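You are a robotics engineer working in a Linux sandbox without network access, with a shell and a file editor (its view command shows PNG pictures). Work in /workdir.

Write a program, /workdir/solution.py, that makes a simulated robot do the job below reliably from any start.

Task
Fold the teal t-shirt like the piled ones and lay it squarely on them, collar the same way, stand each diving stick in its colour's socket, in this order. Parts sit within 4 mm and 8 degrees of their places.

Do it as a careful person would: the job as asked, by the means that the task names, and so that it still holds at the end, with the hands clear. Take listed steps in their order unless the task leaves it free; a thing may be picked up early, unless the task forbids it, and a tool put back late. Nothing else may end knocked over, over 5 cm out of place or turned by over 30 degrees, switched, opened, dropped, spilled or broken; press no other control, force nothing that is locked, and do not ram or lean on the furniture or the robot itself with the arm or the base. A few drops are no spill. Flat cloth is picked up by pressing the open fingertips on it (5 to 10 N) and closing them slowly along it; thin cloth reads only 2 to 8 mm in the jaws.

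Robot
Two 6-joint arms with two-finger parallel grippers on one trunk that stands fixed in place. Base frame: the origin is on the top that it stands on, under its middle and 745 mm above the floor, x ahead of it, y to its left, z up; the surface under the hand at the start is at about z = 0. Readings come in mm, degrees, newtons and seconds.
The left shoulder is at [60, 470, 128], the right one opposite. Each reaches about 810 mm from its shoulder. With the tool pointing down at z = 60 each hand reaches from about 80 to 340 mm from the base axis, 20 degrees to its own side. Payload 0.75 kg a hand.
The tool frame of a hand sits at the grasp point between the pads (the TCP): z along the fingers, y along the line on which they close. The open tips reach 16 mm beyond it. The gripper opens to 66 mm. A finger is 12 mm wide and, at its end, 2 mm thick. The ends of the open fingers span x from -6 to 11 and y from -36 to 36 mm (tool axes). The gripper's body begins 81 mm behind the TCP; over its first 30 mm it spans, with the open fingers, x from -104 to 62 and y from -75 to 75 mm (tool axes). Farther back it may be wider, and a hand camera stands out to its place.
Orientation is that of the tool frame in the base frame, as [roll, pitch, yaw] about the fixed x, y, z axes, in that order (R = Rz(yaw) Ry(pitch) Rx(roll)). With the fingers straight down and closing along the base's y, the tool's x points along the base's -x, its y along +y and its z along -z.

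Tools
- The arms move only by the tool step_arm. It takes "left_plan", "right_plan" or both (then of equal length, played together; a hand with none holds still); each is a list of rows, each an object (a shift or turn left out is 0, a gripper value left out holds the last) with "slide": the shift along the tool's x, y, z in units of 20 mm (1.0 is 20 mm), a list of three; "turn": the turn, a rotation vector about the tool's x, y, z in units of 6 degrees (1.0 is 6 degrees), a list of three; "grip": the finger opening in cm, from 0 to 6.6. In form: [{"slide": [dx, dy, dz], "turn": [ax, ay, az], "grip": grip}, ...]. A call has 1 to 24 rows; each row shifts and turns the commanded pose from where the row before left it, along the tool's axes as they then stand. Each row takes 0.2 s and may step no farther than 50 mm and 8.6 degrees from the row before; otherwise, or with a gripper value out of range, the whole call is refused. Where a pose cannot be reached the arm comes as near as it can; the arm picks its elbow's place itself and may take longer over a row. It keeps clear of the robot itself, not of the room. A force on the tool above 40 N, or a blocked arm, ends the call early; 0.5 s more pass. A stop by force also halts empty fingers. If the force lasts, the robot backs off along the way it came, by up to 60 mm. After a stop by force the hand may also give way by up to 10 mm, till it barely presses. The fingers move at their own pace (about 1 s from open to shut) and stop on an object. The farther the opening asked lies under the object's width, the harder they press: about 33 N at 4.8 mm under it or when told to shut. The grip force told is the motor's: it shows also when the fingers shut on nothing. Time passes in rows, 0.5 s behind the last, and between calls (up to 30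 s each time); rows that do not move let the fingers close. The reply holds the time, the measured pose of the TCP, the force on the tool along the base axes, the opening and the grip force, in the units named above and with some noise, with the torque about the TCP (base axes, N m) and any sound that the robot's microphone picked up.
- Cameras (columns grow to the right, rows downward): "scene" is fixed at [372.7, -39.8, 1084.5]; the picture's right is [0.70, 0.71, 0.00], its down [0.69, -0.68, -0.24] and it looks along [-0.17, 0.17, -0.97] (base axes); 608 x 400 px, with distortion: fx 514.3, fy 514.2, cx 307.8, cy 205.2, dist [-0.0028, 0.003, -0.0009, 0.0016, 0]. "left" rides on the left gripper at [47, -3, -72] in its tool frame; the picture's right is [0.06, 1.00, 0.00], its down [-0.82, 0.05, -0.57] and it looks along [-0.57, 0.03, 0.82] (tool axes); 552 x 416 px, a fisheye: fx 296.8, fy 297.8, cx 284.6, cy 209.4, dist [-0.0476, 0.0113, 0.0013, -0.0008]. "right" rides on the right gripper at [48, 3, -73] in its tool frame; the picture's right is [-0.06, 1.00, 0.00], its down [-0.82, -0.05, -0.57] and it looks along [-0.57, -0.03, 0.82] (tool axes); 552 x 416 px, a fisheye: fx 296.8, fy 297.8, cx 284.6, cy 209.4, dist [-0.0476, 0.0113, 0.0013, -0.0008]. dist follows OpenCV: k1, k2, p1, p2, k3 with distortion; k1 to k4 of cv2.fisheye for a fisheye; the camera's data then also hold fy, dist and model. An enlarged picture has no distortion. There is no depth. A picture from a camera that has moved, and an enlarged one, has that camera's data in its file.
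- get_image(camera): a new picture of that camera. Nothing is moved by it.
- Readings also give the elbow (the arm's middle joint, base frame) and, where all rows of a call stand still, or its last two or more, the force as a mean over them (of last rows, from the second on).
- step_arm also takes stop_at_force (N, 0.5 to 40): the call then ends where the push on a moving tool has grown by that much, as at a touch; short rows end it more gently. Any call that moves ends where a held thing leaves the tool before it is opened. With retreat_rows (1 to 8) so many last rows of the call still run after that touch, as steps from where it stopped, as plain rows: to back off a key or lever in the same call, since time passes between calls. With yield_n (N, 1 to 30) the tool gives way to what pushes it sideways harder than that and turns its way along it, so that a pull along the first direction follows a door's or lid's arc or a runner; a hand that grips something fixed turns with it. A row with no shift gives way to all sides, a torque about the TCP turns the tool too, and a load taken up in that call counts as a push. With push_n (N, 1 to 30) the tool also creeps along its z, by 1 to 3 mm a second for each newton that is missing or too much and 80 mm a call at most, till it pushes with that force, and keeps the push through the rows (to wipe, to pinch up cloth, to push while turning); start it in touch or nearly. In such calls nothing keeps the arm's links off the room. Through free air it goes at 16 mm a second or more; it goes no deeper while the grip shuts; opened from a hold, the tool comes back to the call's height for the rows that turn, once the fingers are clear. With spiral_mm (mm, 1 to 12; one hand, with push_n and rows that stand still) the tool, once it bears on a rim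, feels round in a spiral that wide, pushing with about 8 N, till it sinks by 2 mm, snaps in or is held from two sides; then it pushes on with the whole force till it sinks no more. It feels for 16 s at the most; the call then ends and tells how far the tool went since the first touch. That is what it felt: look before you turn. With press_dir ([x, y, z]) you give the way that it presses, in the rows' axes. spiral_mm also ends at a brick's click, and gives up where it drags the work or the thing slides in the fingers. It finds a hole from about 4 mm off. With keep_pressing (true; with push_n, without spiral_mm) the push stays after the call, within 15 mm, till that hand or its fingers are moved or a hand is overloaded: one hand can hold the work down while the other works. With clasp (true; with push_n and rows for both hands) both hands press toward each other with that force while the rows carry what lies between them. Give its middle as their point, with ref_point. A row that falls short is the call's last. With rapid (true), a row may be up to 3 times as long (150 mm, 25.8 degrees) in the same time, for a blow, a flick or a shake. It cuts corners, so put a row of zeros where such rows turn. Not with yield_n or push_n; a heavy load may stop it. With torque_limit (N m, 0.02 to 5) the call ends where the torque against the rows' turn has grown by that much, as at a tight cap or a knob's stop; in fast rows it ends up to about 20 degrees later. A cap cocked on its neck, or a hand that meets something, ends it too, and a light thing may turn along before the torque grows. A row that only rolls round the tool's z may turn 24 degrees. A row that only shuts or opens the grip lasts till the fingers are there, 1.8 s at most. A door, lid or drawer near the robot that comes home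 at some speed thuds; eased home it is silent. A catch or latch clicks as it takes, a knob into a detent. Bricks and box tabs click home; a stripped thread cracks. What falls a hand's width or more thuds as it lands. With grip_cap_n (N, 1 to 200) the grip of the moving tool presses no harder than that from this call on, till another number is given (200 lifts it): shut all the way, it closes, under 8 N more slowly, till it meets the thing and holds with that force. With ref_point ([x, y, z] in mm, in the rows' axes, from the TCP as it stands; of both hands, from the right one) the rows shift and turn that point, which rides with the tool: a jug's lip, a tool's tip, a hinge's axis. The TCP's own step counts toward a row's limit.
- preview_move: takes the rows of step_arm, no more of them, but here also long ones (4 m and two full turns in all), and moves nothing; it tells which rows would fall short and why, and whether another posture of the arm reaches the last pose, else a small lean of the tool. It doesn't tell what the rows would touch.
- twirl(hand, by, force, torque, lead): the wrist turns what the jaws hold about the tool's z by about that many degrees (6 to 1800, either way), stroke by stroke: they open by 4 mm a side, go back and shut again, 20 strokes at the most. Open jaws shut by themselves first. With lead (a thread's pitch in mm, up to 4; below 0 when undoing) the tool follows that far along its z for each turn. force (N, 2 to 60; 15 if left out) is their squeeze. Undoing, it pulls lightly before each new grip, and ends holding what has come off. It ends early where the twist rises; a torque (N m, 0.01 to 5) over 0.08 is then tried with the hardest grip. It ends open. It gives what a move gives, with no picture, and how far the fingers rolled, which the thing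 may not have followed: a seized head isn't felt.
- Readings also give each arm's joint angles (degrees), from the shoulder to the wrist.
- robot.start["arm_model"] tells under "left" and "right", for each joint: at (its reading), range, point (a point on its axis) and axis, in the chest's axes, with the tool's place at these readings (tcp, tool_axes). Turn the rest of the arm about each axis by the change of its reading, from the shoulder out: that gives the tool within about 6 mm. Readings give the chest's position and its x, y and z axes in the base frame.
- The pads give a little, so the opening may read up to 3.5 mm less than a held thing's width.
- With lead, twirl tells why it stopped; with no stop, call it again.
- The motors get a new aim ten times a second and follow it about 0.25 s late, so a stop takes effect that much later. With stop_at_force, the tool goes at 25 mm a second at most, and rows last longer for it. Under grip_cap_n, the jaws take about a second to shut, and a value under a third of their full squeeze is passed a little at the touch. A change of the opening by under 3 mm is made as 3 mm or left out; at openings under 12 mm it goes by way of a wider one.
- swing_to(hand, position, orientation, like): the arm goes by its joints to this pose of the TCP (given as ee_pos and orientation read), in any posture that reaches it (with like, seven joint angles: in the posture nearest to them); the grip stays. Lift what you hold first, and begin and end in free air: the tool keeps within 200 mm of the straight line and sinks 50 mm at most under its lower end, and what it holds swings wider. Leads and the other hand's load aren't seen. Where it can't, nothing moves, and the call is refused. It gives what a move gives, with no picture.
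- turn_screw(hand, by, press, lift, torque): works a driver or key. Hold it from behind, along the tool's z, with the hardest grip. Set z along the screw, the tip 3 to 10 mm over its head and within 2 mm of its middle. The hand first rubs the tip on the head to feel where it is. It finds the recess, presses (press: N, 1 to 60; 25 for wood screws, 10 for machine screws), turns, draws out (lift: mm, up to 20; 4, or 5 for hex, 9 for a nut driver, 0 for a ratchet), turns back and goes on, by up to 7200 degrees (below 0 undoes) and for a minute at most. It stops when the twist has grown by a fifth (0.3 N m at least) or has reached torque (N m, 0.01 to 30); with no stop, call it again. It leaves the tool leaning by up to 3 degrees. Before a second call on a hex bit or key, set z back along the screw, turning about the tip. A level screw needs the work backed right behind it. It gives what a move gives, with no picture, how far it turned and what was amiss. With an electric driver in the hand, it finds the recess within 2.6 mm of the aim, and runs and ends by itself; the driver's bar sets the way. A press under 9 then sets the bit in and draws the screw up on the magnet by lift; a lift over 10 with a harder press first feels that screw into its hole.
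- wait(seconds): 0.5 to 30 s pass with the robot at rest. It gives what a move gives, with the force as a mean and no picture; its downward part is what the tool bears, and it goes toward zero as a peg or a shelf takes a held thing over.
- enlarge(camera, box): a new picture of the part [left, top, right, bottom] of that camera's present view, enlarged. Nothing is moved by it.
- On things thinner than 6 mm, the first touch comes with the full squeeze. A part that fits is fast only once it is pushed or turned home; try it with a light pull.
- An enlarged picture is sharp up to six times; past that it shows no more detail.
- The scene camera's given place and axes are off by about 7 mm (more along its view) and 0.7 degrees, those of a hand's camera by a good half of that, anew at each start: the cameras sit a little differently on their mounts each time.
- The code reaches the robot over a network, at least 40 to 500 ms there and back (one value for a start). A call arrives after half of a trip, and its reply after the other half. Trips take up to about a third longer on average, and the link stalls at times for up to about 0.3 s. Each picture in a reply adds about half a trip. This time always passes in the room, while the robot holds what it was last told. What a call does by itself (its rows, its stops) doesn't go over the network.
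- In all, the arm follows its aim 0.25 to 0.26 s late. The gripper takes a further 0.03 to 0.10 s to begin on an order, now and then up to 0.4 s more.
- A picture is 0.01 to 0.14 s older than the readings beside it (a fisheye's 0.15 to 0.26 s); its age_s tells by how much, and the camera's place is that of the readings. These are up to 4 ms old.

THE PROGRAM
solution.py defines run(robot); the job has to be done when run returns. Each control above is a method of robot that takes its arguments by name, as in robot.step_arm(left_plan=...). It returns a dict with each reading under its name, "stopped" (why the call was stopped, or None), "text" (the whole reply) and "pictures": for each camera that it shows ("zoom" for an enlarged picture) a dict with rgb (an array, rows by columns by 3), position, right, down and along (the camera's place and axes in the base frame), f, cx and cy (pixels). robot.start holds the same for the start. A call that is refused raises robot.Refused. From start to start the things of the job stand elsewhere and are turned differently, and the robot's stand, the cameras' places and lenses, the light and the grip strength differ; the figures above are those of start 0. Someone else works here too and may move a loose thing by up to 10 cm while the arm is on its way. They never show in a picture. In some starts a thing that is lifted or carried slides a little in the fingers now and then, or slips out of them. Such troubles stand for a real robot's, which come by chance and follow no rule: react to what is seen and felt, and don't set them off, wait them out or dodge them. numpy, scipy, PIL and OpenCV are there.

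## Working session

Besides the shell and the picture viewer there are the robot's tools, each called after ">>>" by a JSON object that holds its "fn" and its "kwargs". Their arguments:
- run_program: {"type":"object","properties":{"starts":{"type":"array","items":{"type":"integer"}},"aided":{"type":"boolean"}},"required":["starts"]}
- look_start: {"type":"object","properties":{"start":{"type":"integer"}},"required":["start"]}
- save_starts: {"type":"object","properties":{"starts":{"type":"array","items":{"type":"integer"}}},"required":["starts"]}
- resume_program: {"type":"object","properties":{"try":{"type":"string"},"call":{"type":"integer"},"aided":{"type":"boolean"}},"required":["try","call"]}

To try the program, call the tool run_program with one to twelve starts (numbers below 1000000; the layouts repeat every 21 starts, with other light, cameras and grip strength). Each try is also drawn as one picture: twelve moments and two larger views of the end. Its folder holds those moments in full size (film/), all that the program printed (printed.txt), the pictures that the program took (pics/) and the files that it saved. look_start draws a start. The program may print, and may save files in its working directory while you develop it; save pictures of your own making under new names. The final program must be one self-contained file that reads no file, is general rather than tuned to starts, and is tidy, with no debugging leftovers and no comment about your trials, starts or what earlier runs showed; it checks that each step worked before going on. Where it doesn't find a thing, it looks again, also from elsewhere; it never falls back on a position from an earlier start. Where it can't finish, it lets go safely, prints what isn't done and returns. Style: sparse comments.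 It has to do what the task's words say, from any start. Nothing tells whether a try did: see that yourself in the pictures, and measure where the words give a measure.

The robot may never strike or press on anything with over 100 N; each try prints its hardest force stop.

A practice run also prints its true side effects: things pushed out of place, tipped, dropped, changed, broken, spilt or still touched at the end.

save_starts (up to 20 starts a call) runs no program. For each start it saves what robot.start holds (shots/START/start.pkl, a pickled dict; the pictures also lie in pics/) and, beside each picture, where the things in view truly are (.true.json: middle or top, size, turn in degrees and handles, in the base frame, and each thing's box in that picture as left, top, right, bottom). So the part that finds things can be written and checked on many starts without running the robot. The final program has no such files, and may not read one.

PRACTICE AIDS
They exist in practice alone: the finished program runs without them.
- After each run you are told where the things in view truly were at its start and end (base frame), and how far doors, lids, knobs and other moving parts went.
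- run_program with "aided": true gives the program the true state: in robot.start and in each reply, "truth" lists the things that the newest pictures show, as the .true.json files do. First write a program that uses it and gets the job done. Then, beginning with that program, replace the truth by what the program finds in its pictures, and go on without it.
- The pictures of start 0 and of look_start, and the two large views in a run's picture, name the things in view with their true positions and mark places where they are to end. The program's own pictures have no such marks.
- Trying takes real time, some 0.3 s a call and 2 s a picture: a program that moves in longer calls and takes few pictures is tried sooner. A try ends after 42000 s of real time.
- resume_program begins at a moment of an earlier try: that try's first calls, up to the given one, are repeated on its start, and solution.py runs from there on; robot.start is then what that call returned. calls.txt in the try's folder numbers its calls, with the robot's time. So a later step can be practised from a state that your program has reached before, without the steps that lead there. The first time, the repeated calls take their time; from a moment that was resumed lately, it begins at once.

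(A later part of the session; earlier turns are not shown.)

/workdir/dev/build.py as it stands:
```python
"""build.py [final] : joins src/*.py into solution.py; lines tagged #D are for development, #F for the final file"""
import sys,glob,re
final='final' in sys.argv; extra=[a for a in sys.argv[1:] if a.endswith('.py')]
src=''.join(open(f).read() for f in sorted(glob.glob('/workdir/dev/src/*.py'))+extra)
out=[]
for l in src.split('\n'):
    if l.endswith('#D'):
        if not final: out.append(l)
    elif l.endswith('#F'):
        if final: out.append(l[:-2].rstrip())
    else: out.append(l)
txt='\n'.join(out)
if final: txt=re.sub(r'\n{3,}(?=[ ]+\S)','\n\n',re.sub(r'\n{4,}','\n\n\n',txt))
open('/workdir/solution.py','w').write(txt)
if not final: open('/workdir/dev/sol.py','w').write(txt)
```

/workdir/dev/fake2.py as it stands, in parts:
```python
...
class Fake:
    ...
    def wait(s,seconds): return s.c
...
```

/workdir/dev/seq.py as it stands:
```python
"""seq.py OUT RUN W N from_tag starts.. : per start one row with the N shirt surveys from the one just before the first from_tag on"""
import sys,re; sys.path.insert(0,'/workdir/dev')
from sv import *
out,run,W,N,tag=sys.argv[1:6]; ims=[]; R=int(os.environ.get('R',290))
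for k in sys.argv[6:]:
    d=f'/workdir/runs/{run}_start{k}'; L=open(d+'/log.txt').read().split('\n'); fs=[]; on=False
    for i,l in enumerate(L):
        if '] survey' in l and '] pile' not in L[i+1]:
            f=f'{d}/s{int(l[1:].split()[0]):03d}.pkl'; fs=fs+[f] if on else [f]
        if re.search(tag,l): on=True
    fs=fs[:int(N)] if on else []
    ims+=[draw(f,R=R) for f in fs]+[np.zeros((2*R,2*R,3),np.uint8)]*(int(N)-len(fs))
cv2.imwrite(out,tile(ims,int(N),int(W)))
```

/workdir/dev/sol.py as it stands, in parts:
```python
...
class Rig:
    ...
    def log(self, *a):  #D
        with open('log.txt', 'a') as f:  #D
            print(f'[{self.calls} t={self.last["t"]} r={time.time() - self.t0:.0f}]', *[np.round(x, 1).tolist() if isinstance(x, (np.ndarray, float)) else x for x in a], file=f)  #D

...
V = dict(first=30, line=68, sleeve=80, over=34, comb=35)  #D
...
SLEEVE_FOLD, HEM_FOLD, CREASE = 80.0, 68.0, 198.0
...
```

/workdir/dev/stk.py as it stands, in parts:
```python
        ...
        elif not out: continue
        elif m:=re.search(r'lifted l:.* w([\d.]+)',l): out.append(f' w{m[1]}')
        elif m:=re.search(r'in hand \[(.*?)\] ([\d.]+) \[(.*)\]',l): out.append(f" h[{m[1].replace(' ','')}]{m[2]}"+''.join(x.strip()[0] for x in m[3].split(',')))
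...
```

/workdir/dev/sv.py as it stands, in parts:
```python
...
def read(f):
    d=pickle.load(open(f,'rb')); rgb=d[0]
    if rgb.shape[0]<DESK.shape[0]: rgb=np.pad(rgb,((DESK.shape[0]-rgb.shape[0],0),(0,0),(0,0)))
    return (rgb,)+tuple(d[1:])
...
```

View /workdir/dev/t.png

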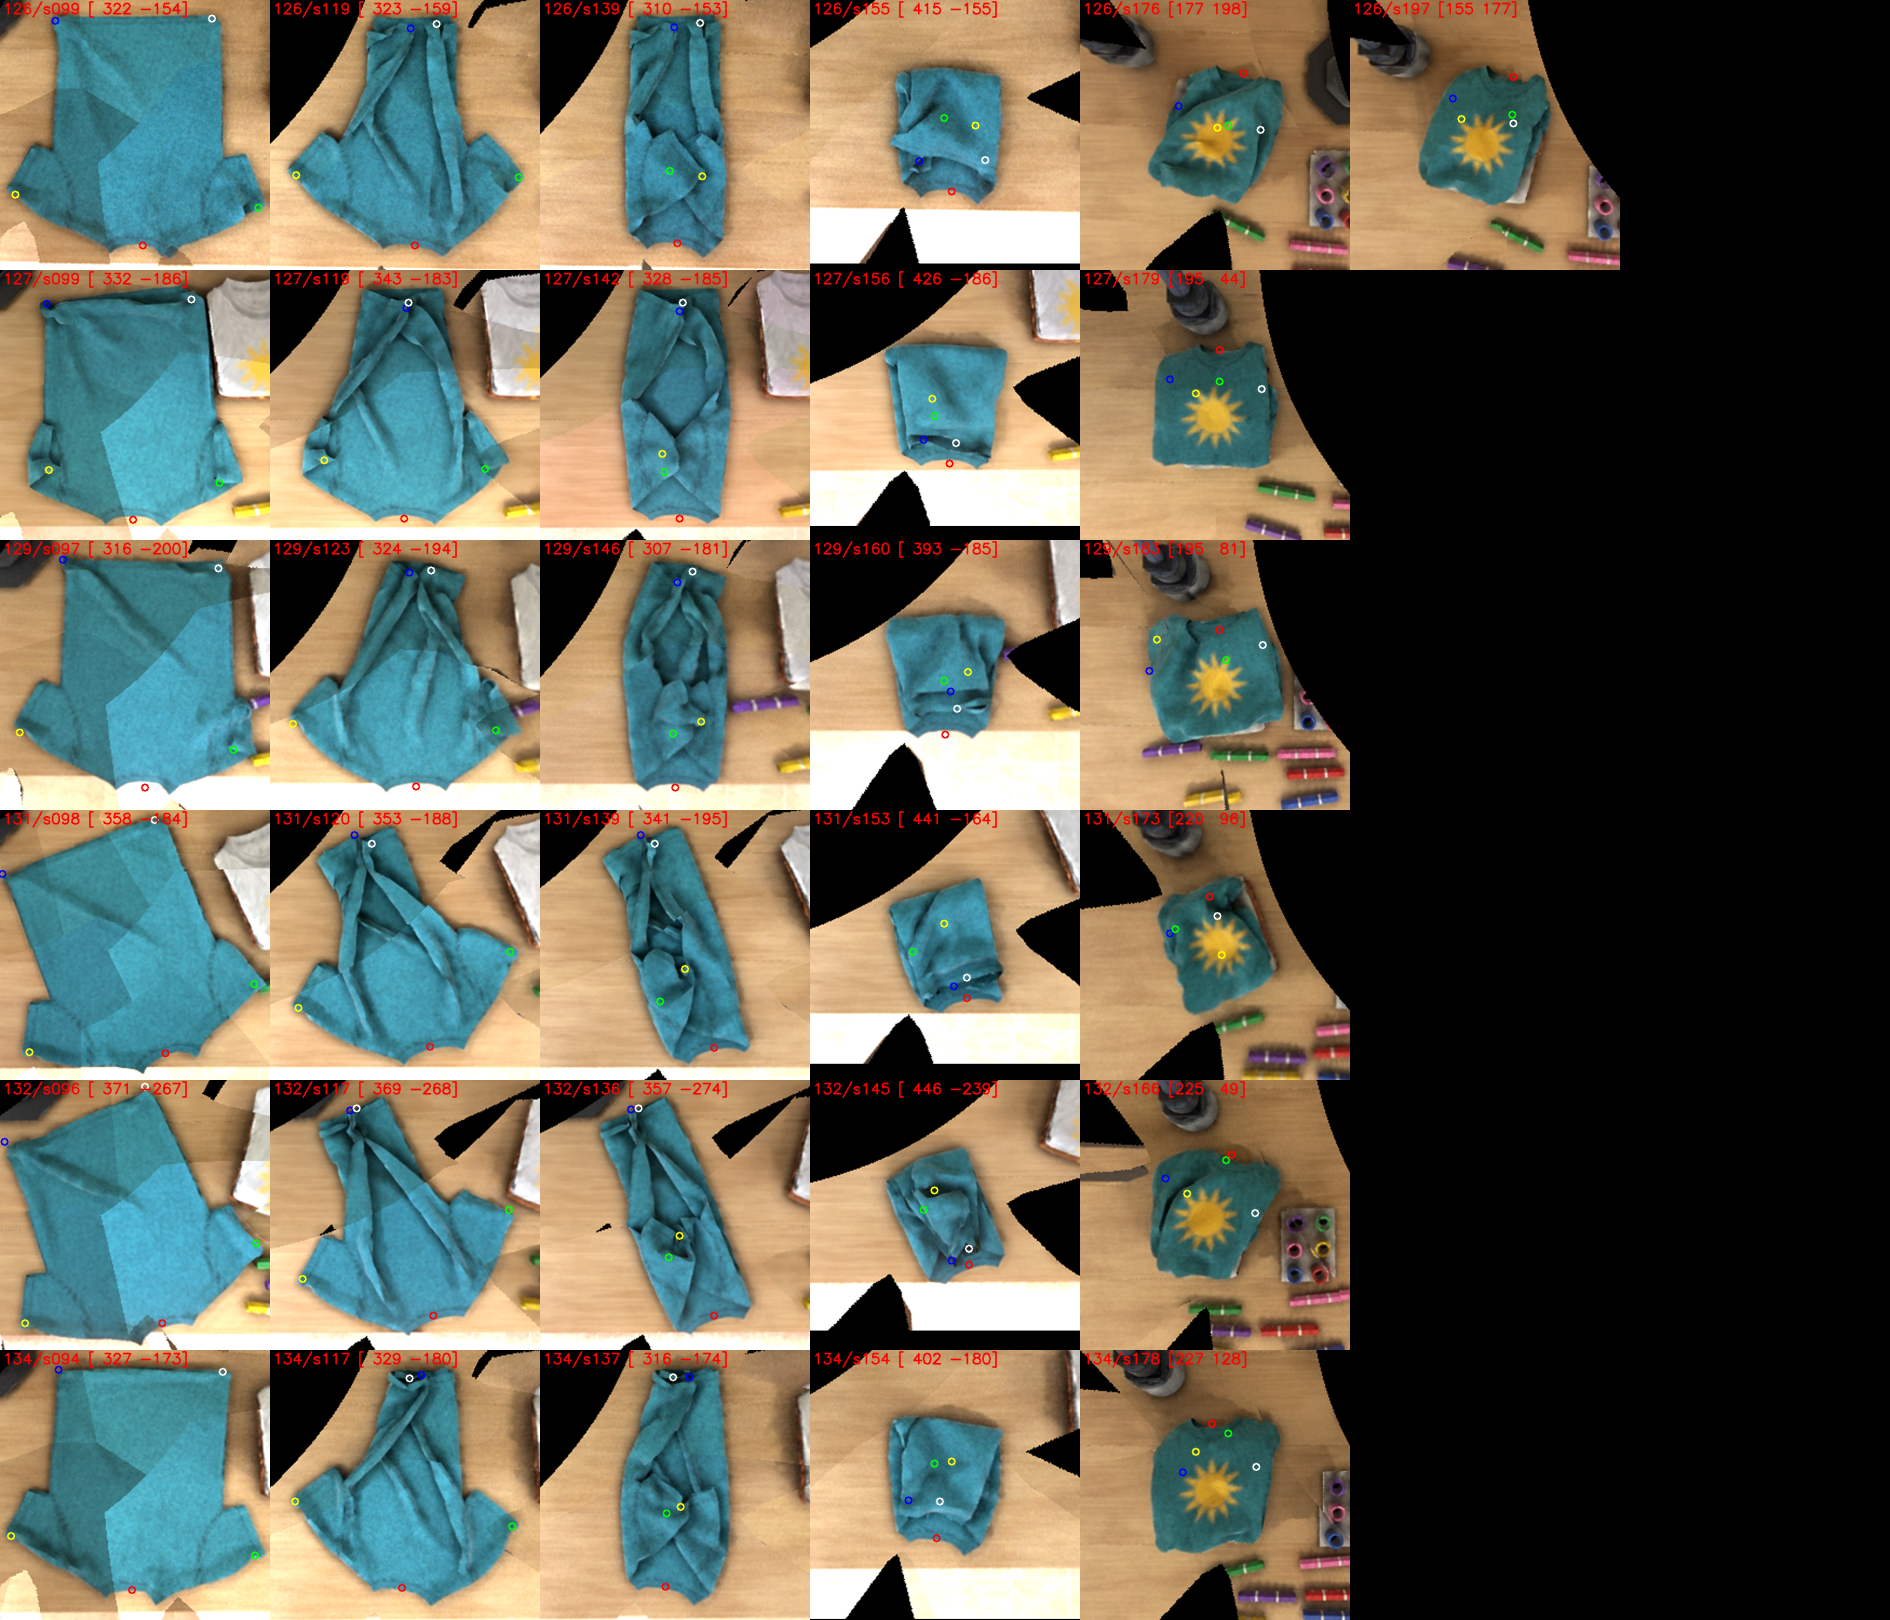

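View /workdir/dev/t1.png

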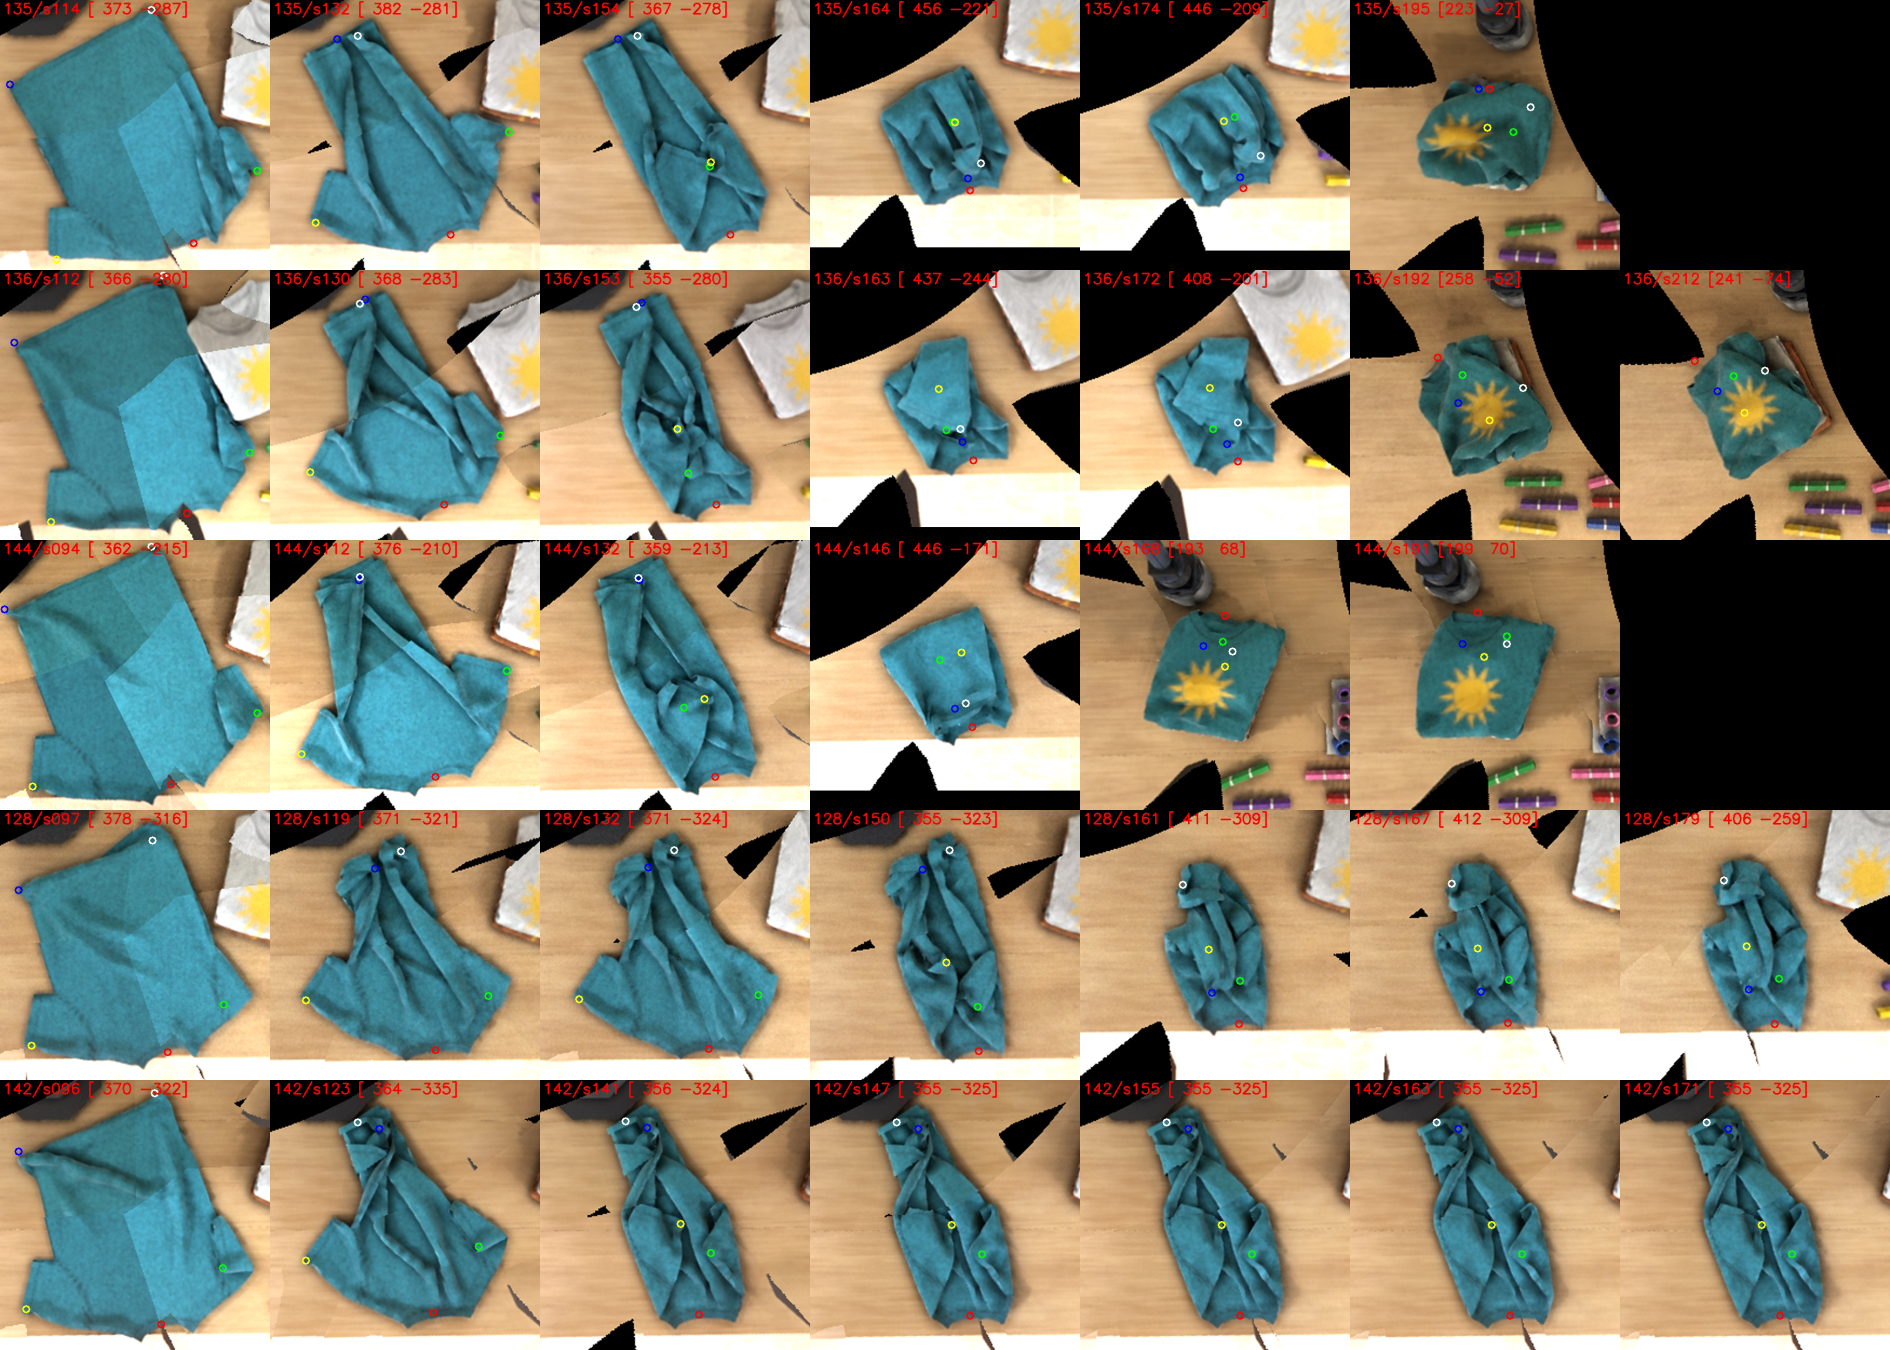

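```bash
cd /workdir/dev; cat vt.py; for k in 127 134 131; do grep -A16 -m1 TRANSFER ../runs/018_start$k/log.txt | cut -d']' -f2- | cut -c1-210 | grep -v hover; done; grep -m1 RESULT -A1 ../runs/018_start131/log.txt | tail -1 | cut -c1-900
```

```text
"""vt.py OUT COLS W files.pkl : tile raw views"""
import sys,pickle,cv2,numpy as np,os
def tile(ims,cols,W):
    ims=[cv2.resize(i,(W,int(i.shape[0]*W/i.shape[1])),interpolation=cv2.INTER_AREA if i.shape[1]>W else cv2.INTER_CUBIC) for i in ims]
    H=max(i.shape[0] for i in ims); ims=[np.pad(i,((0,H-i.shape[0]),(0,0),(0,0))) for i in ims]
    while len(ims)%cols: ims.append(np.zeros_like(ims[0]))
    return np.vstack([np.hstack(ims[i:i+cols]) for i in range(0,len(ims),cols)])
if __name__=='__main__':
    ims=[]
    for f in sys.argv[4:]:
        im=pickle.load(open(f,'rb'))[0]['rgb'][...,::-1].copy(); cv2.putText(im,'/'.join(f.split('/')[-2:])[:-4],(3,14),0,.55,(0,0,255),1); ims.append(im)
    cv2.imwrite(sys.argv[1],tile(ims,int(sys.argv[2]),int(sys.argv[3])))
 TRANSFER size 228.5 199.3 angle -9.5 bias [0.0, 0.0]
   grips [14.5, 28.8] [78.8, -79.6] free [194.2, 179.8]
   plan left cost 25.4 far 641 dips [62, 62, 56, 51, 46, 41, 32, 46, 56, 62, 70, 70, 70, 70, 70, 70, 70, 70, 70, 62, 46] trail 38
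   plan right cost 9.5 far 351 dips [80, 80, 80, 80, 80, 80, 80, 80, 80, 80, 80, 68, 62, 62, 62, 68, 68, 68, 70, 70, 50] trail 39
    want left [345.3, -103.7, 6.2] at [346.7, -105.3, 12.1]
 shut l:[347, -108, 6] F[5, -6, 10] w8.3 g22.9 
    want right [340.0, -263.0, 3.6] at [343.6, -259.6, 9.0]
 shut r:[344, -261, 7] F[5, 2, 11] w6.6 g17.8 
 carried l:[93, 111, 276] F[1, -10, 7] w7.5 g21.1 r:[104, -40, 258] F[5, 15, 7] w5.1 g29.3 
 carried l:[280, 131, 68] F[-10, 6, 1] w7.0 g20.1 r:[278, -31, 72] F[-13, -15, -1] w5.0 g28.9 
    goal [281.1, 127.5, 66.0] [277.7, -31.6, 66.0] off [-1.3, 3.5, 2.1] [0.7, 0.7, 5.5]
    nudged right [357.8, -33.3, 168.8] [357.8, -33.3, 168.8] 16.0
 survey left 2 area 44628 cut 0
 RESULT size [229.9, 224.7] overhang far,left,near,right [-8.5, 21.1, 7.9, 23.7] angle -7.0 collar [-9.5, 10.0] 2.1659477 face True
    TRUE {'name': 'teal t-shirt', 'centre': [205.0, 40.0, 58.0], 'corners': [[79.0, 127.0, 27.0], [100.0, -64.0, 29.0], [288.0, -64.0, 74.0], [296.0, 143.0, 74.0]], 'top_z': 82.0, 'own_corners': [[142.0, -41.0,
 TRANSFER size 241.6 201.5 angle -2.5 bias [0.0, 0.0]
   grips [20.7, 19.8] [71.9, -79.2] free [201.5, 202.4]
   plan left cost 23.3 far 629 dips [70, 62, 62, 50, 50, 37, 37, 50, 62, 70, 80, 80, 68, 68, 70, 70, 70, 70, 70, 70, 50] trail 40
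   plan right cost 13.2 far 327 dips [90, 90, 90, 90, 90, 90, 90, 90, 90, 90, 80, 70, 70, 70, 80, 80, 80, 80, 80, 80, 62] trail 20
    want left [318.5, -99.0, 5.1] at [321.7, -101.4, 12.7]
 shut l:[320, -103, 4] F[-2, 1, 8] w6.4 g13.4 
    want right [300.0, -255.0, 2.0] at [304.2, -249.2, 8.7]
 shut r:[303, -251, 8] F[4, 3, 12] w6.0 g19.0 
 carried l:[124, 181, 287] F[5, -9, 7] w4.4 g31.9 r:[131, 39, 271] F[6, 21, 10] w4.8 g32.3 
 carried l:[311, 201, 69] F[-11, 7, -1] w4.4 g32.4 r:[326, 49, 77] F[-14, -18, -3] w4.4 g32.1 
    goal [316.2, 197.4, 66.0] [326.1, 46.7, 66.0] off [0.4, -0.4, -0.0] [-1.2, 2.5, 3.1]
    nudged right [375.2, 38.2, 127.2] [375.2, 38.2, 127.2] 8.0
    nudged right [386.3, 29.3, 167.2] [386.3, 29.3, 167.2] 12.0
 survey left 2 area 47084 cut 0
 RESULT size [263.8, 220.7] overhang far,left,near,right [0.3, 39.0, 11.4, 11.5] angle -12.5 collar [7.0, -15.2] 2.005693 face True
 TRANSFER size 227.2 173.6 angle -6.0 bias [0.0, 0.0]
   grips [17.4, 21.0] [68.6, -64.6] free [187.2, 183.6]
   plan left cost 25.2 far 657 dips [62, 62, 62, 56, 50, 44, 38, 50, 56, 62, 62, 62, 62, 62, 62, 62, 62, 56, 56, 46] trail 35
   plan right cost 14.1 far 387 dips [80, 80, 80, 80, 80, 80, 70, 80, 80, 80, 80, 80, 80, 80, 80, 80, 80, 80, 80, 62] trail 13
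    want left [334.7, -133.3, 6.2] at [334.1, -136.7, 9.0]
 shut l:[339, -139, 8] F[6, -12, 11] w7.0 g15.4 
    want right [375.0, -254.0, 3.6] at [382.5, -249.2, 9.3]
 shut r:[378, -252, 9] F[5, 2, 11] w8.4 g30.2 
 carried l:[95, 114, 272] F[1, 2, -1] w6.8 g14.5 r:[145, -7, 258] F[6, 19, 9] w8.0 g28.9 
 carried l:[254, 180, 70] F[-8, 3, 0] w6.7 g14.8 r:[307, 59, 76] F[-15, -20, -3] w7.6 g27.8 
    goal [257.7, 182.7, 66.0] [307.6, 59.1, 66.0] off [-3.1, -2.6, 4.1] [-0.1, 1.3, 3.9]
    nudged right [345.5, 69.7, 81.9] [345.5, 69.7, 81.9] 8.0
    nudged right [354.8, 62.4, 129.0] [354.8, 62.4, 129.0] 12.0
    nudged right [366.0, 53.6, 169.0] [366.0, 53.6, 169.0] 16.0
 survey left 1 area 34100 cut 0
[174 t=332.2 r=4756]    TRUE {'name': 'teal t-shirt', 'centre': [232.0, 96.0, 61.0], 'corners': [[105.0, 142.0, 46.0], [168.0, -3.0, 63.0], [347.0, 62.0, 70.0], [268.0, 205.0, 83.0]], 'top_z': 101.0, 'own_corners': [[204.0, 12.0, 58.0], [173.0, 100.0, 46.0], [196.0, 22.0, 60.0], [243.0, 107.0, 50.0]], 'lies_open': 0.24, 'neck': [135.0, 86.0, 43.0]} {'name': 'folded white t-shirt', 'centre': [214.0, 91.0, 31.0], 'size': [189.0, 229.0, 21.0], 'yaw': 113.0, 'tilt': 0, 'foot_top_z': [21.0, 42.0]}
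```

```bash
cd /workdir/runs; for d in 018_start*; do echo "$d $(tail -1 $d/log.txt | cut -d']' -f1) $(stat -c %y $d/log.txt | cut -c12-19) $(stat -c %y $d/film.png | cut -c12-19) $(grep -m1 HALF $d/log.txt | cut -d']' -f1)"; done; head -3 018_start126/calls.txt; sed -n 136,142p 018_start126/calls.txt | cut -c1-150; ls 018_start126/film; cd ../dev; for d in ../runs/016_start*; do echo -n "$(basename $d | cut -c10-):$(head -1 $d/log.txt | grep -o "half': [-0-9]*" | cut -c8-) "; done; R=270 python seq.py t.png 016 300 3 'TRANSFER' 105 109 110 116 118 119 122 125; python - <<'EOF'
import cv2,numpy as np
a=cv2.imread('t.png'); h=a.shape[0]//2; cv2.imwrite('t.png',np.hstack([a[:h],a[h:]]))
EOF
```

```text
018_start126 [330 t=622.4 r=6294 08:11:09 00:00:00 [139 t=258.4 r=3319
018_start127 [359 t=550.8 r=5246 07:54:16 00:00:00 [142 t=234.3 r=3090
018_start128 [346 t=639.0 r=5471 07:57:58 00:00:00 [150 t=281.0 r=3466
018_start129 [323 t=645.4 r=6139 08:08:32 00:00:00 [146 t=285.9 r=3743
018_start131 [370 t=654.4 r=5874 08:04:09 00:00:00 [139 t=256.7 r=3200
018_start132 [318 t=623.3 r=5784 08:03:18 00:00:00 [136 t=278.1 r=3573
018_start134 [324 t=541.9 r=5491 07:57:45 00:00:00 [137 t=240.8 r=3276
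018_start135 [344 t=678.7 r=6226 08:10:39 00:00:00 [154 t=315.1 r=3863
018_start136 [353 t=612.8 r=6599 08:16:51 00:00:00 [153 t=269.8 r=3756
018_start138 [376 t=719.1 r=5432 07:56:47 00:00:00 
018_start142 [358 t=528.2 r=4303 07:38:29 00:00:00 
018_start144 [319 t=584.1 r=6148 08:08:44 00:00:00 [132 t=234.4 r=2957
1 1.7 s step_arm
2 3.4 s step_arm
3 3.6 s get_image
136 256.1 s step_arm
137 256.4 s get_image
138 258.4 s step_arm
139 258.7 s get_image
140 264.1 s step_arm
141 264.5 s get_image
142 268.5 s step_arm
00_0s.png
01_25s.png
02_65s.png
03_94s.png
04_120s.png
05_154s.png
06_207s.png
07_264s.png
08_330s.png
09_411s.png
10_511s.png
11_622s.png
105:-1 108:1 109:-1 110:1 112:1 115:-1 116:1 117:-1 118:-1 119:1 122:1 125:-1 
```

View /workdir/dev/t.png

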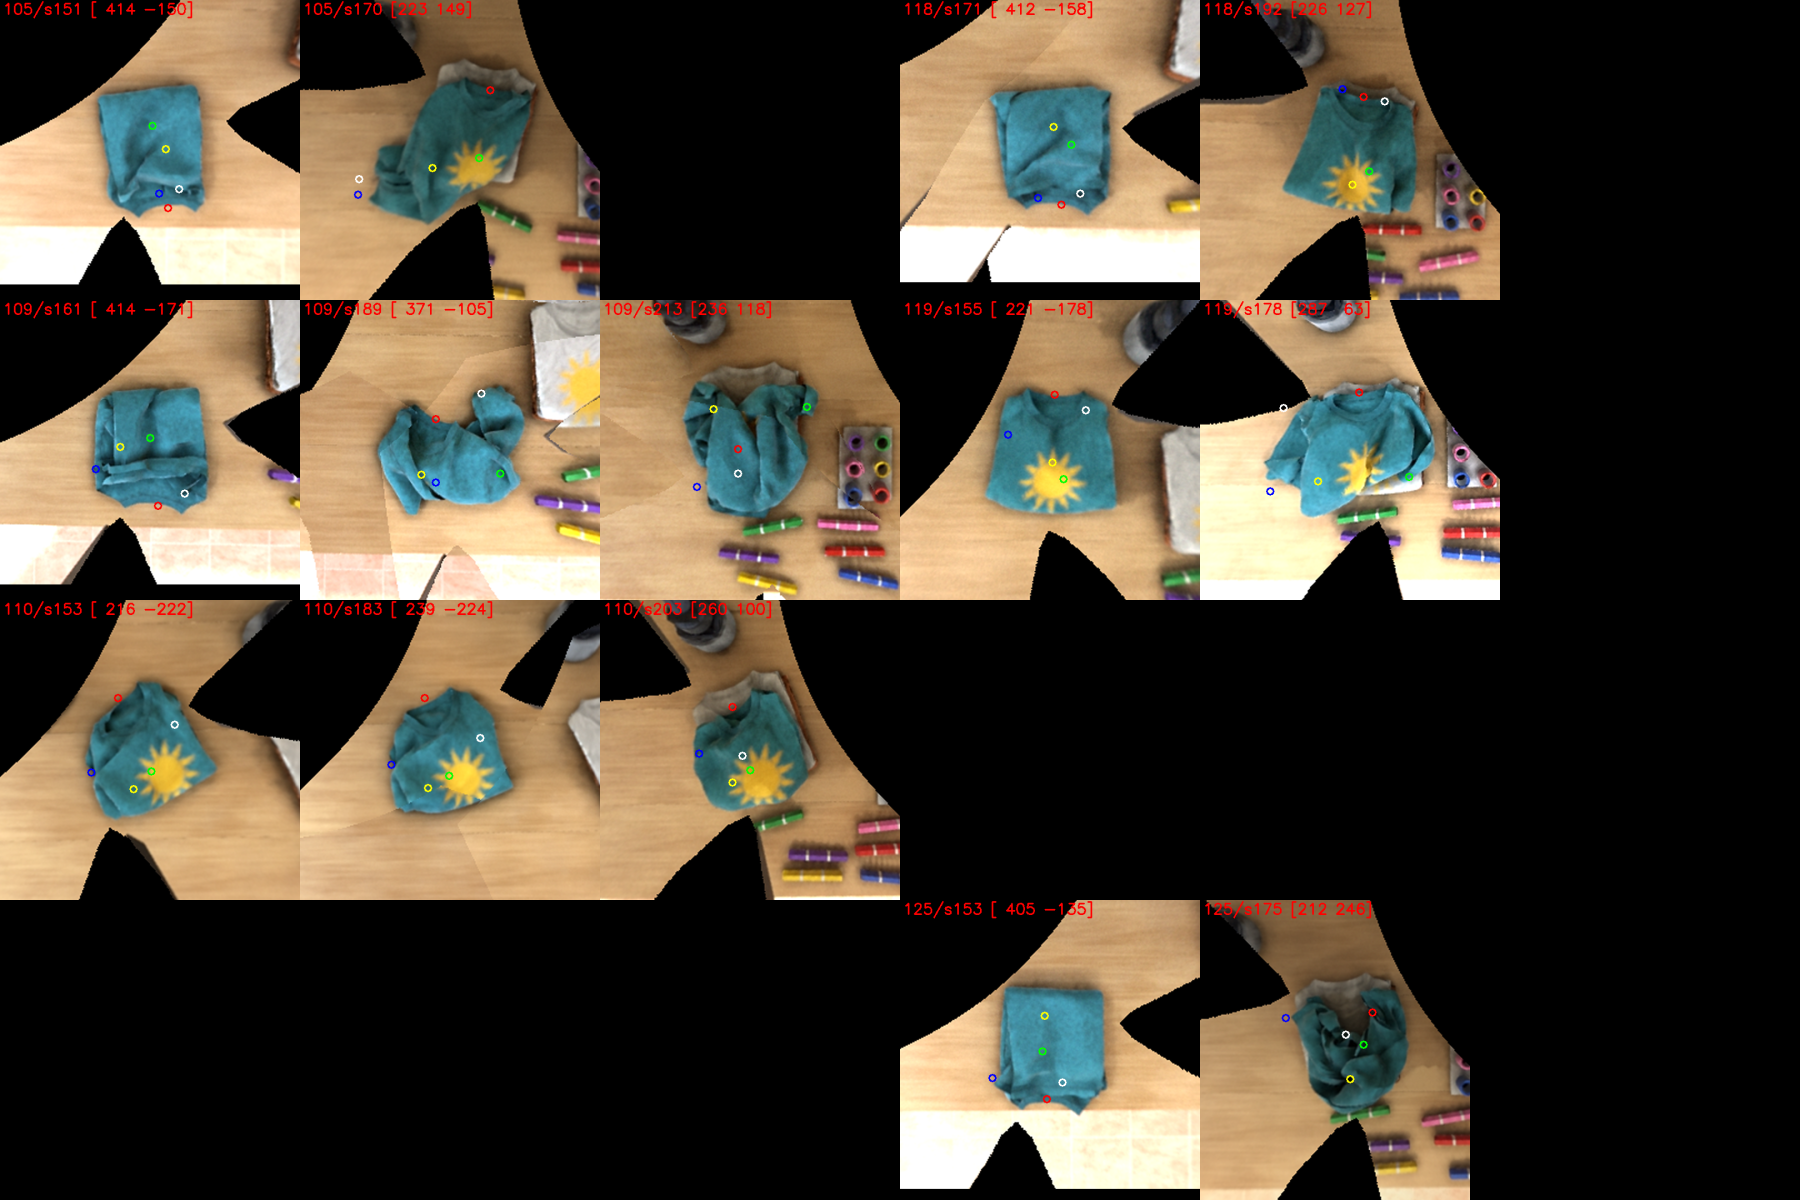

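```bash
cd /workdir/dev
cat > x_par.py <<'EOF'


def run(robot):
    t = time.time()
    robot.wait(seconds=12)
    open('log.txt', 'w').write(f'{t % 10000:.0f} {time.time() % 10000:.0f} {sorted(robot.start)}\n')
EOF
python build.py x_par.py
```

```text
(no output)
```

>>> {"fn": "resume_program", "kwargs": {"try": "018_start126", "call": 2, "aided": true}}

```text
start 126: the program ran to its end; ended at 16 s after 1 calls; force stops 0; side effects: none; picture: runs/019_start126/film.png
truly, at the start (base frame, mm): teal t-shirt middle [369.0, -128.0, 26.0], its own corners (two of the hem, then the upper outer ends) [[351.0, -121.0, 1.0], [385.0, -179.0, 1.0], [407.0, -215.0, 5.0], [302.0, -55.0, 1.0]], the middle of its top edge [370.0, -243.0, 1.0], 24% lying open; red diving stick middle [469.0, 410.0, 8.0], turned -30.0 degrees; yellow diving stick middle [521.0, 219.0, 8.0], turned 127.0 degrees; green diving stick middle [369.0, 235.0, 8.0], turned -38.0 degrees; blue diving stick middle [520.0, 443.0, 8.0], turned 0.0 degrees; pink diving stick middle [411.0, 403.0, 8.0], turned 88.0 degrees; purple diving stick middle [445.0, 158.0, 8.0], turned 153.0 degrees; diving stick stand middle [295.0, 435.0, 18.0], turned -180.0 degrees; folded white t-shirt middle [172.0, 189.0, 31.0], turned 79.0 degrees; folded orange t-shirt middle [175.0, 201.0, 10.0], turned 76.0 degrees
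truly, at the end (base frame, mm): teal t-shirt middle [369.0, -128.0, 26.0], its own corners (two of the hem, then the upper outer ends) [[351.0, -121.0, 1.0], [385.0, -179.0, 1.0], [407.0, -215.0, 5.0], [302.0, -55.0, 1.0]], the middle of its top edge [370.0, -243.0, 1.0], 24% lying open; red diving stick middle [469.0, 410.0, 8.0], turned -30.0 degrees; yellow diving stick middle [521.0, 219.0, 8.0], turned 127.0 degrees; green diving stick middle [369.0, 235.0, 8.0], turned -38.0 degrees; blue diving stick middle [520.0, 443.0, 8.0], turned 0.0 degrees; pink diving stick middle [411.0, 403.0, 8.0], turned 88.0 degrees; purple diving stick middle [445.0, 158.0, 8.0], turned 153.0 degrees; diving stick stand middle [295.0, 435.0, 18.0], turned -180.0 degrees; folded white t-shirt middle [172.0, 189.0, 31.0], turned 79.0 degrees; folded orange t-shirt middle [175.0, 201.0, 10.0], turned 76.0 degrees
```

>>> {"fn": "resume_program", "kwargs": {"try": "018_start127", "call": 2, "aided": true}}

```text
start 127: the program ran to its end; ended at 17 s after 1 calls; force stops 0; side effects: none; picture: runs/020_start127/film.png
truly, at the start (base frame, mm): teal t-shirt middle [274.0, -259.0, 26.0], its own corners (two of the hem, then the upper outer ends) [[256.0, -263.0, 1.0], [316.0, -293.0, 1.0], [354.0, -312.0, 5.0], [179.0, -234.0, 1.0]], the middle of its top edge [337.0, -356.0, 1.0], 24% lying open; red diving stick middle [468.0, 310.0, 8.0], turned -30.0 degrees; yellow diving stick middle [526.0, 62.0, 8.0], turned 125.0 degrees; green diving stick middle [382.0, 171.0, 8.0], turned -25.0 degrees; blue diving stick middle [532.0, 211.0, 8.0], turned 6.0 degrees; pink diving stick middle [409.0, 329.0, 8.0], turned 38.0 degrees; purple diving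 stick middle [465.0, 144.0, 8.0], turned 148.0 degrees; folded white t-shirt middle [210.0, 43.0, 31.0], turned 94.0 degrees; diving stick stand middle [295.0, 335.0, 18.0], turned -180.0 degrees; folded orange t-shirt middle [208.0, 49.0, 10.0], turned 92.0 degrees
truly, at the end (base frame, mm): teal t-shirt middle [274.0, -259.0, 26.0], its own corners (two of the hem, then the upper outer ends) [[256.0, -263.0, 1.0], [316.0, -293.0, 1.0], [354.0, -312.0, 5.0], [179.0, -234.0, 1.0]], the middle of its top edge [337.0, -356.0, 1.0], 24% lying open; red diving stick middle [468.0, 310.0, 8.0], turned -30.0 degrees; yellow diving stick middle [526.0, 62.0, 8.0], turned 125.0 degrees; green diving stick middle [382.0, 171.0, 8.0], turned -25.0 degrees; blue diving stick middle [532.0, 211.0, 8.0], turned 6.0 degrees; pink diving stick middle [409.0, 329.0, 8.0], turned 38.0 degrees; purple diving stick middle [465.0, 144.0, 8.0], turned 148.0 degrees; diving stick stand middle [295.0, 335.0, 18.0], turned -180.0 degrees; folded white t-shirt middle [210.0, 43.0, 31.0], turned 94.0 degrees; folded orange t-shirt middle [208.0, 49.0, 10.0], turned 92.0 degrees
```

```bash
cd /workdir/runs; ls -d 019* 02*; cat 019*/log.txt 02*/log.txt | cut -c1-500
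```

```text
019_start126
020_start127
1212 1242 ['arm_model', 'chest axes', 'chest position', "left joints allow a turn about the tool's z of", 'left_contact_force', 'left_ee_pos', 'left_elbow', 'left_grasp_force', 'left_joint angles', 'left_orientation', 'left_width', 'left_wrist_torque', 'pictures', 'right_contact_force', 'right_ee_pos', 'right_elbow', 'right_grasp_force', 'right_joint angles', 'right_orientation', 'right_width', 'right_wrist_torque', 'stopped', 't', 'text', 'truth']
1299 1319 ['arm_model', 'chest axes', 'chest position', "left joints allow a turn about the tool's z of", 'left_contact_force', 'left_ee_pos', 'left_elbow', 'left_grasp_force', 'left_joint angles', 'left_orientation', 'left_width', 'left_wrist_torque', 'pictures', 'right_contact_force', 'right_ee_pos', 'right_elbow', 'right_grasp_force', 'right_joint angles', 'right_orientation', 'right_width', 'right_wrist_torque', 'stopped', 't', 'text', 'truth']
```

```bash
cd /workdir/dev; cat > strip.py <<'EOF'
"""strip.py RUN.. : strip widths after the side folds, pinch widths at the transfer"""
import sys,glob,re
for run in sys.argv[1:]:
  for d in sorted(glob.glob(f'/workdir/runs/{run}_start*')):
    L=open(d+'/log.txt').read().split('\n'); V=eval(L[0].split('] ',1)[1]); h=[i for i,l in enumerate(L) if '] HALF' in l]
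    if not h: continue
    S=[l for l in L[:h[0]] if '  sides' in l]; p=eval(re.search(r'sides (\[.*\]) s',S[min(1,len(S)-1)])[1])
    t=[i for i,l in enumerate(L) if '] TRANSFER' in l]; tr=''
    if t:
        c=[l for l in L[t[0]:] if 'carried' in l]; r=[l for l in L[t[0]:] if 'RESULT' in l]
        tr=' '.join(L[t[0]].split()[5:7])+' w'+str(re.findall(r' w([\d.]+)',c[0]) if c else '').replace("'",'')+(' -> '+re.search(r'size (\[.*?\])',r[0])[1] if r else '')
    print(d[-3:],*[str(V.get(k,'')).replace(' ','') for k in('first','line','sleeve','ahead','over')],'|',*[a-b for a,b in p],'|',tr)
EOF
python strip.py 015 016 018
```

```text
104   110  32 | 139 163 190 205 199 196 191 183 171 | 242.6 203.1 w[7.0, 5.8] -> [236.2, 218.4]
t84   135  32 | 158 185 199 194 191 185 178 173 164 | 239.0 204.2 w[7.2, 3.2] -> [232.1, 222.1]
t87   135  32 | 138 159 179 188 195 190 185 178 164 | 241.3 197.6 w[2.2, 6.1] -> [231.9, 284.0]
t88   135  26 | 163 179 206 213 207 196 185 177 165 | 249.2 197.3 w[3.8, 2.3] -> [236.5, 271.2]
t89   110  26 | 158 178 196 206 207 200 196 190 179 | 231.7 201.3 w[3.6, 2.7] -> [227.2, 223.9]
t91   110  38 | 173 194 209 215 207 199 193 189 178 | 238.5 209.3 w[7.6, 7.0] -> [235.8, 222.3]
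t94   110  32 | 166 200 217 215 216 210 207 208 199 | 241.6 221.7 w[7.2, 3.2] -> [226.4, 243.8]
t95   135  38 | 161 181 195 200 205 201 195 182 169 | 244.3 201.8 w[7.2, 6.6] -> [237.1, 205.1]
t97   150  32 | 153 173 186 203 207 203 199 190 175 | 242.8 207.1 w[5.0, 6.8] -> [229.7, 230.9]
t98   150  32 | 126 163 187 192 193 185 179 175 165 | 246.8 198.0 w[3.8, 3.2] -> [254.0, 237.1]
105 (40,100) (70,72)  (0,25) 42 | 153 154 156 161 171 170 172 167 160 | 223.3 174.6 w[1.7, 2.0] -> [304.9, 207.8]
109 (70,70) (70,70)  (25,25) 42 | 75 168 170 154 159 164 174 179 174 | 222.6 195.2 w[0.8, 3.5] -> [246.8, 228.3]
110 (70,70) (70,70)  (0,0) 42 | 196 203 155 181 179 176 169 148 | 207.2 191.2 w[4.0, 6.2] -> [196.4, 195.2]
112 (0,70) (62,72)  (25,25) 34 | 128 169 195 207 205 195 184 171 157 | 219.6 188.7 w[4.3, 2.6] -> [207.3, 332.5]
115 (70,0) (72,62)  (25,25) 34 | 184 216 209 197 199 202 215 221 198 | 228.4 220.7 w[1.9, 2.6] -> [367.7, 183.5]
118 (70,70) (74,74)  (0,0) 34 | 169 161 161 170 198 192 190 184 171 | 224.8 195.9 w[2.4, 2.7] -> [206.5, 229.3]
119 (70,70) (74,74)  (25,25) 34 | 148 167 163 174 179 185 186 183 179 | 224.6 203.3 w[3.8, 3.8] -> [204.1, 304.2]
122 (130,0) (74,62)  (0,40) 42 | 128 158 140 152 160 209 237 217 183 | 
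125 (0,130) (62,74)  (40,0) 42 | 152 169 155 161 161 162 171 177 163 | 219.6 181.4 w[2.7, 3.5] -> [215.5, 192.5]
126 30 68 80  34 | 163 161 163 166 179 181 181 178 170 | 243.4 186.6 w[7.9, 6.1] -> [238.6, 214.6]
127 0 62 76  34 | 151 165 183 190 199 193 182 172 161 | 228.5 199.3 w[7.5, 5.1] -> [229.9, 224.7]
128 30 62 83  40 | 37 159 152 151 254 312 313 282 186 | 307.9 179.6 w
129 0 68 76  28 | 120 152 169 185 188 185 175 168 154 | 238.5 195.9 w[5.5, 1.5] -> [235.9, 240.4]
131 30 68 76  40 | 153 147 146 157 166 169 166 155 142 | 227.2 173.6 w[6.8, 8.0] -> [220.0, 179.1]
132 30 62 80  28 | 137 141 141 152 161 160 157 153 145 | 231.2 157.8 w[5.4, 3.1] -> [233.2, 230.2]
134 0 62 83  34 | 118 135 152 175 190 198 195 186 161 | 241.6 201.5 w[4.4, 4.8] -> [263.8, 220.7]
135 30 68 83  34 | 146 147 156 167 181 189 185 188 167 | 222.6 212.2 w[3.2, 6.7] -> [195.7, 245.2]
136 30 62 76  34 | 130 131 136 161 170 162 150 155 142 | 254.3 167.4 w[4.9, 6.6] -> [241.2, 210.3]
144 0 56 76  40 | 136 151 172 184 191 191 184 172 153 | 225.5 189.4 w[6.4, 8.4] -> [245.2, 200.3]
```

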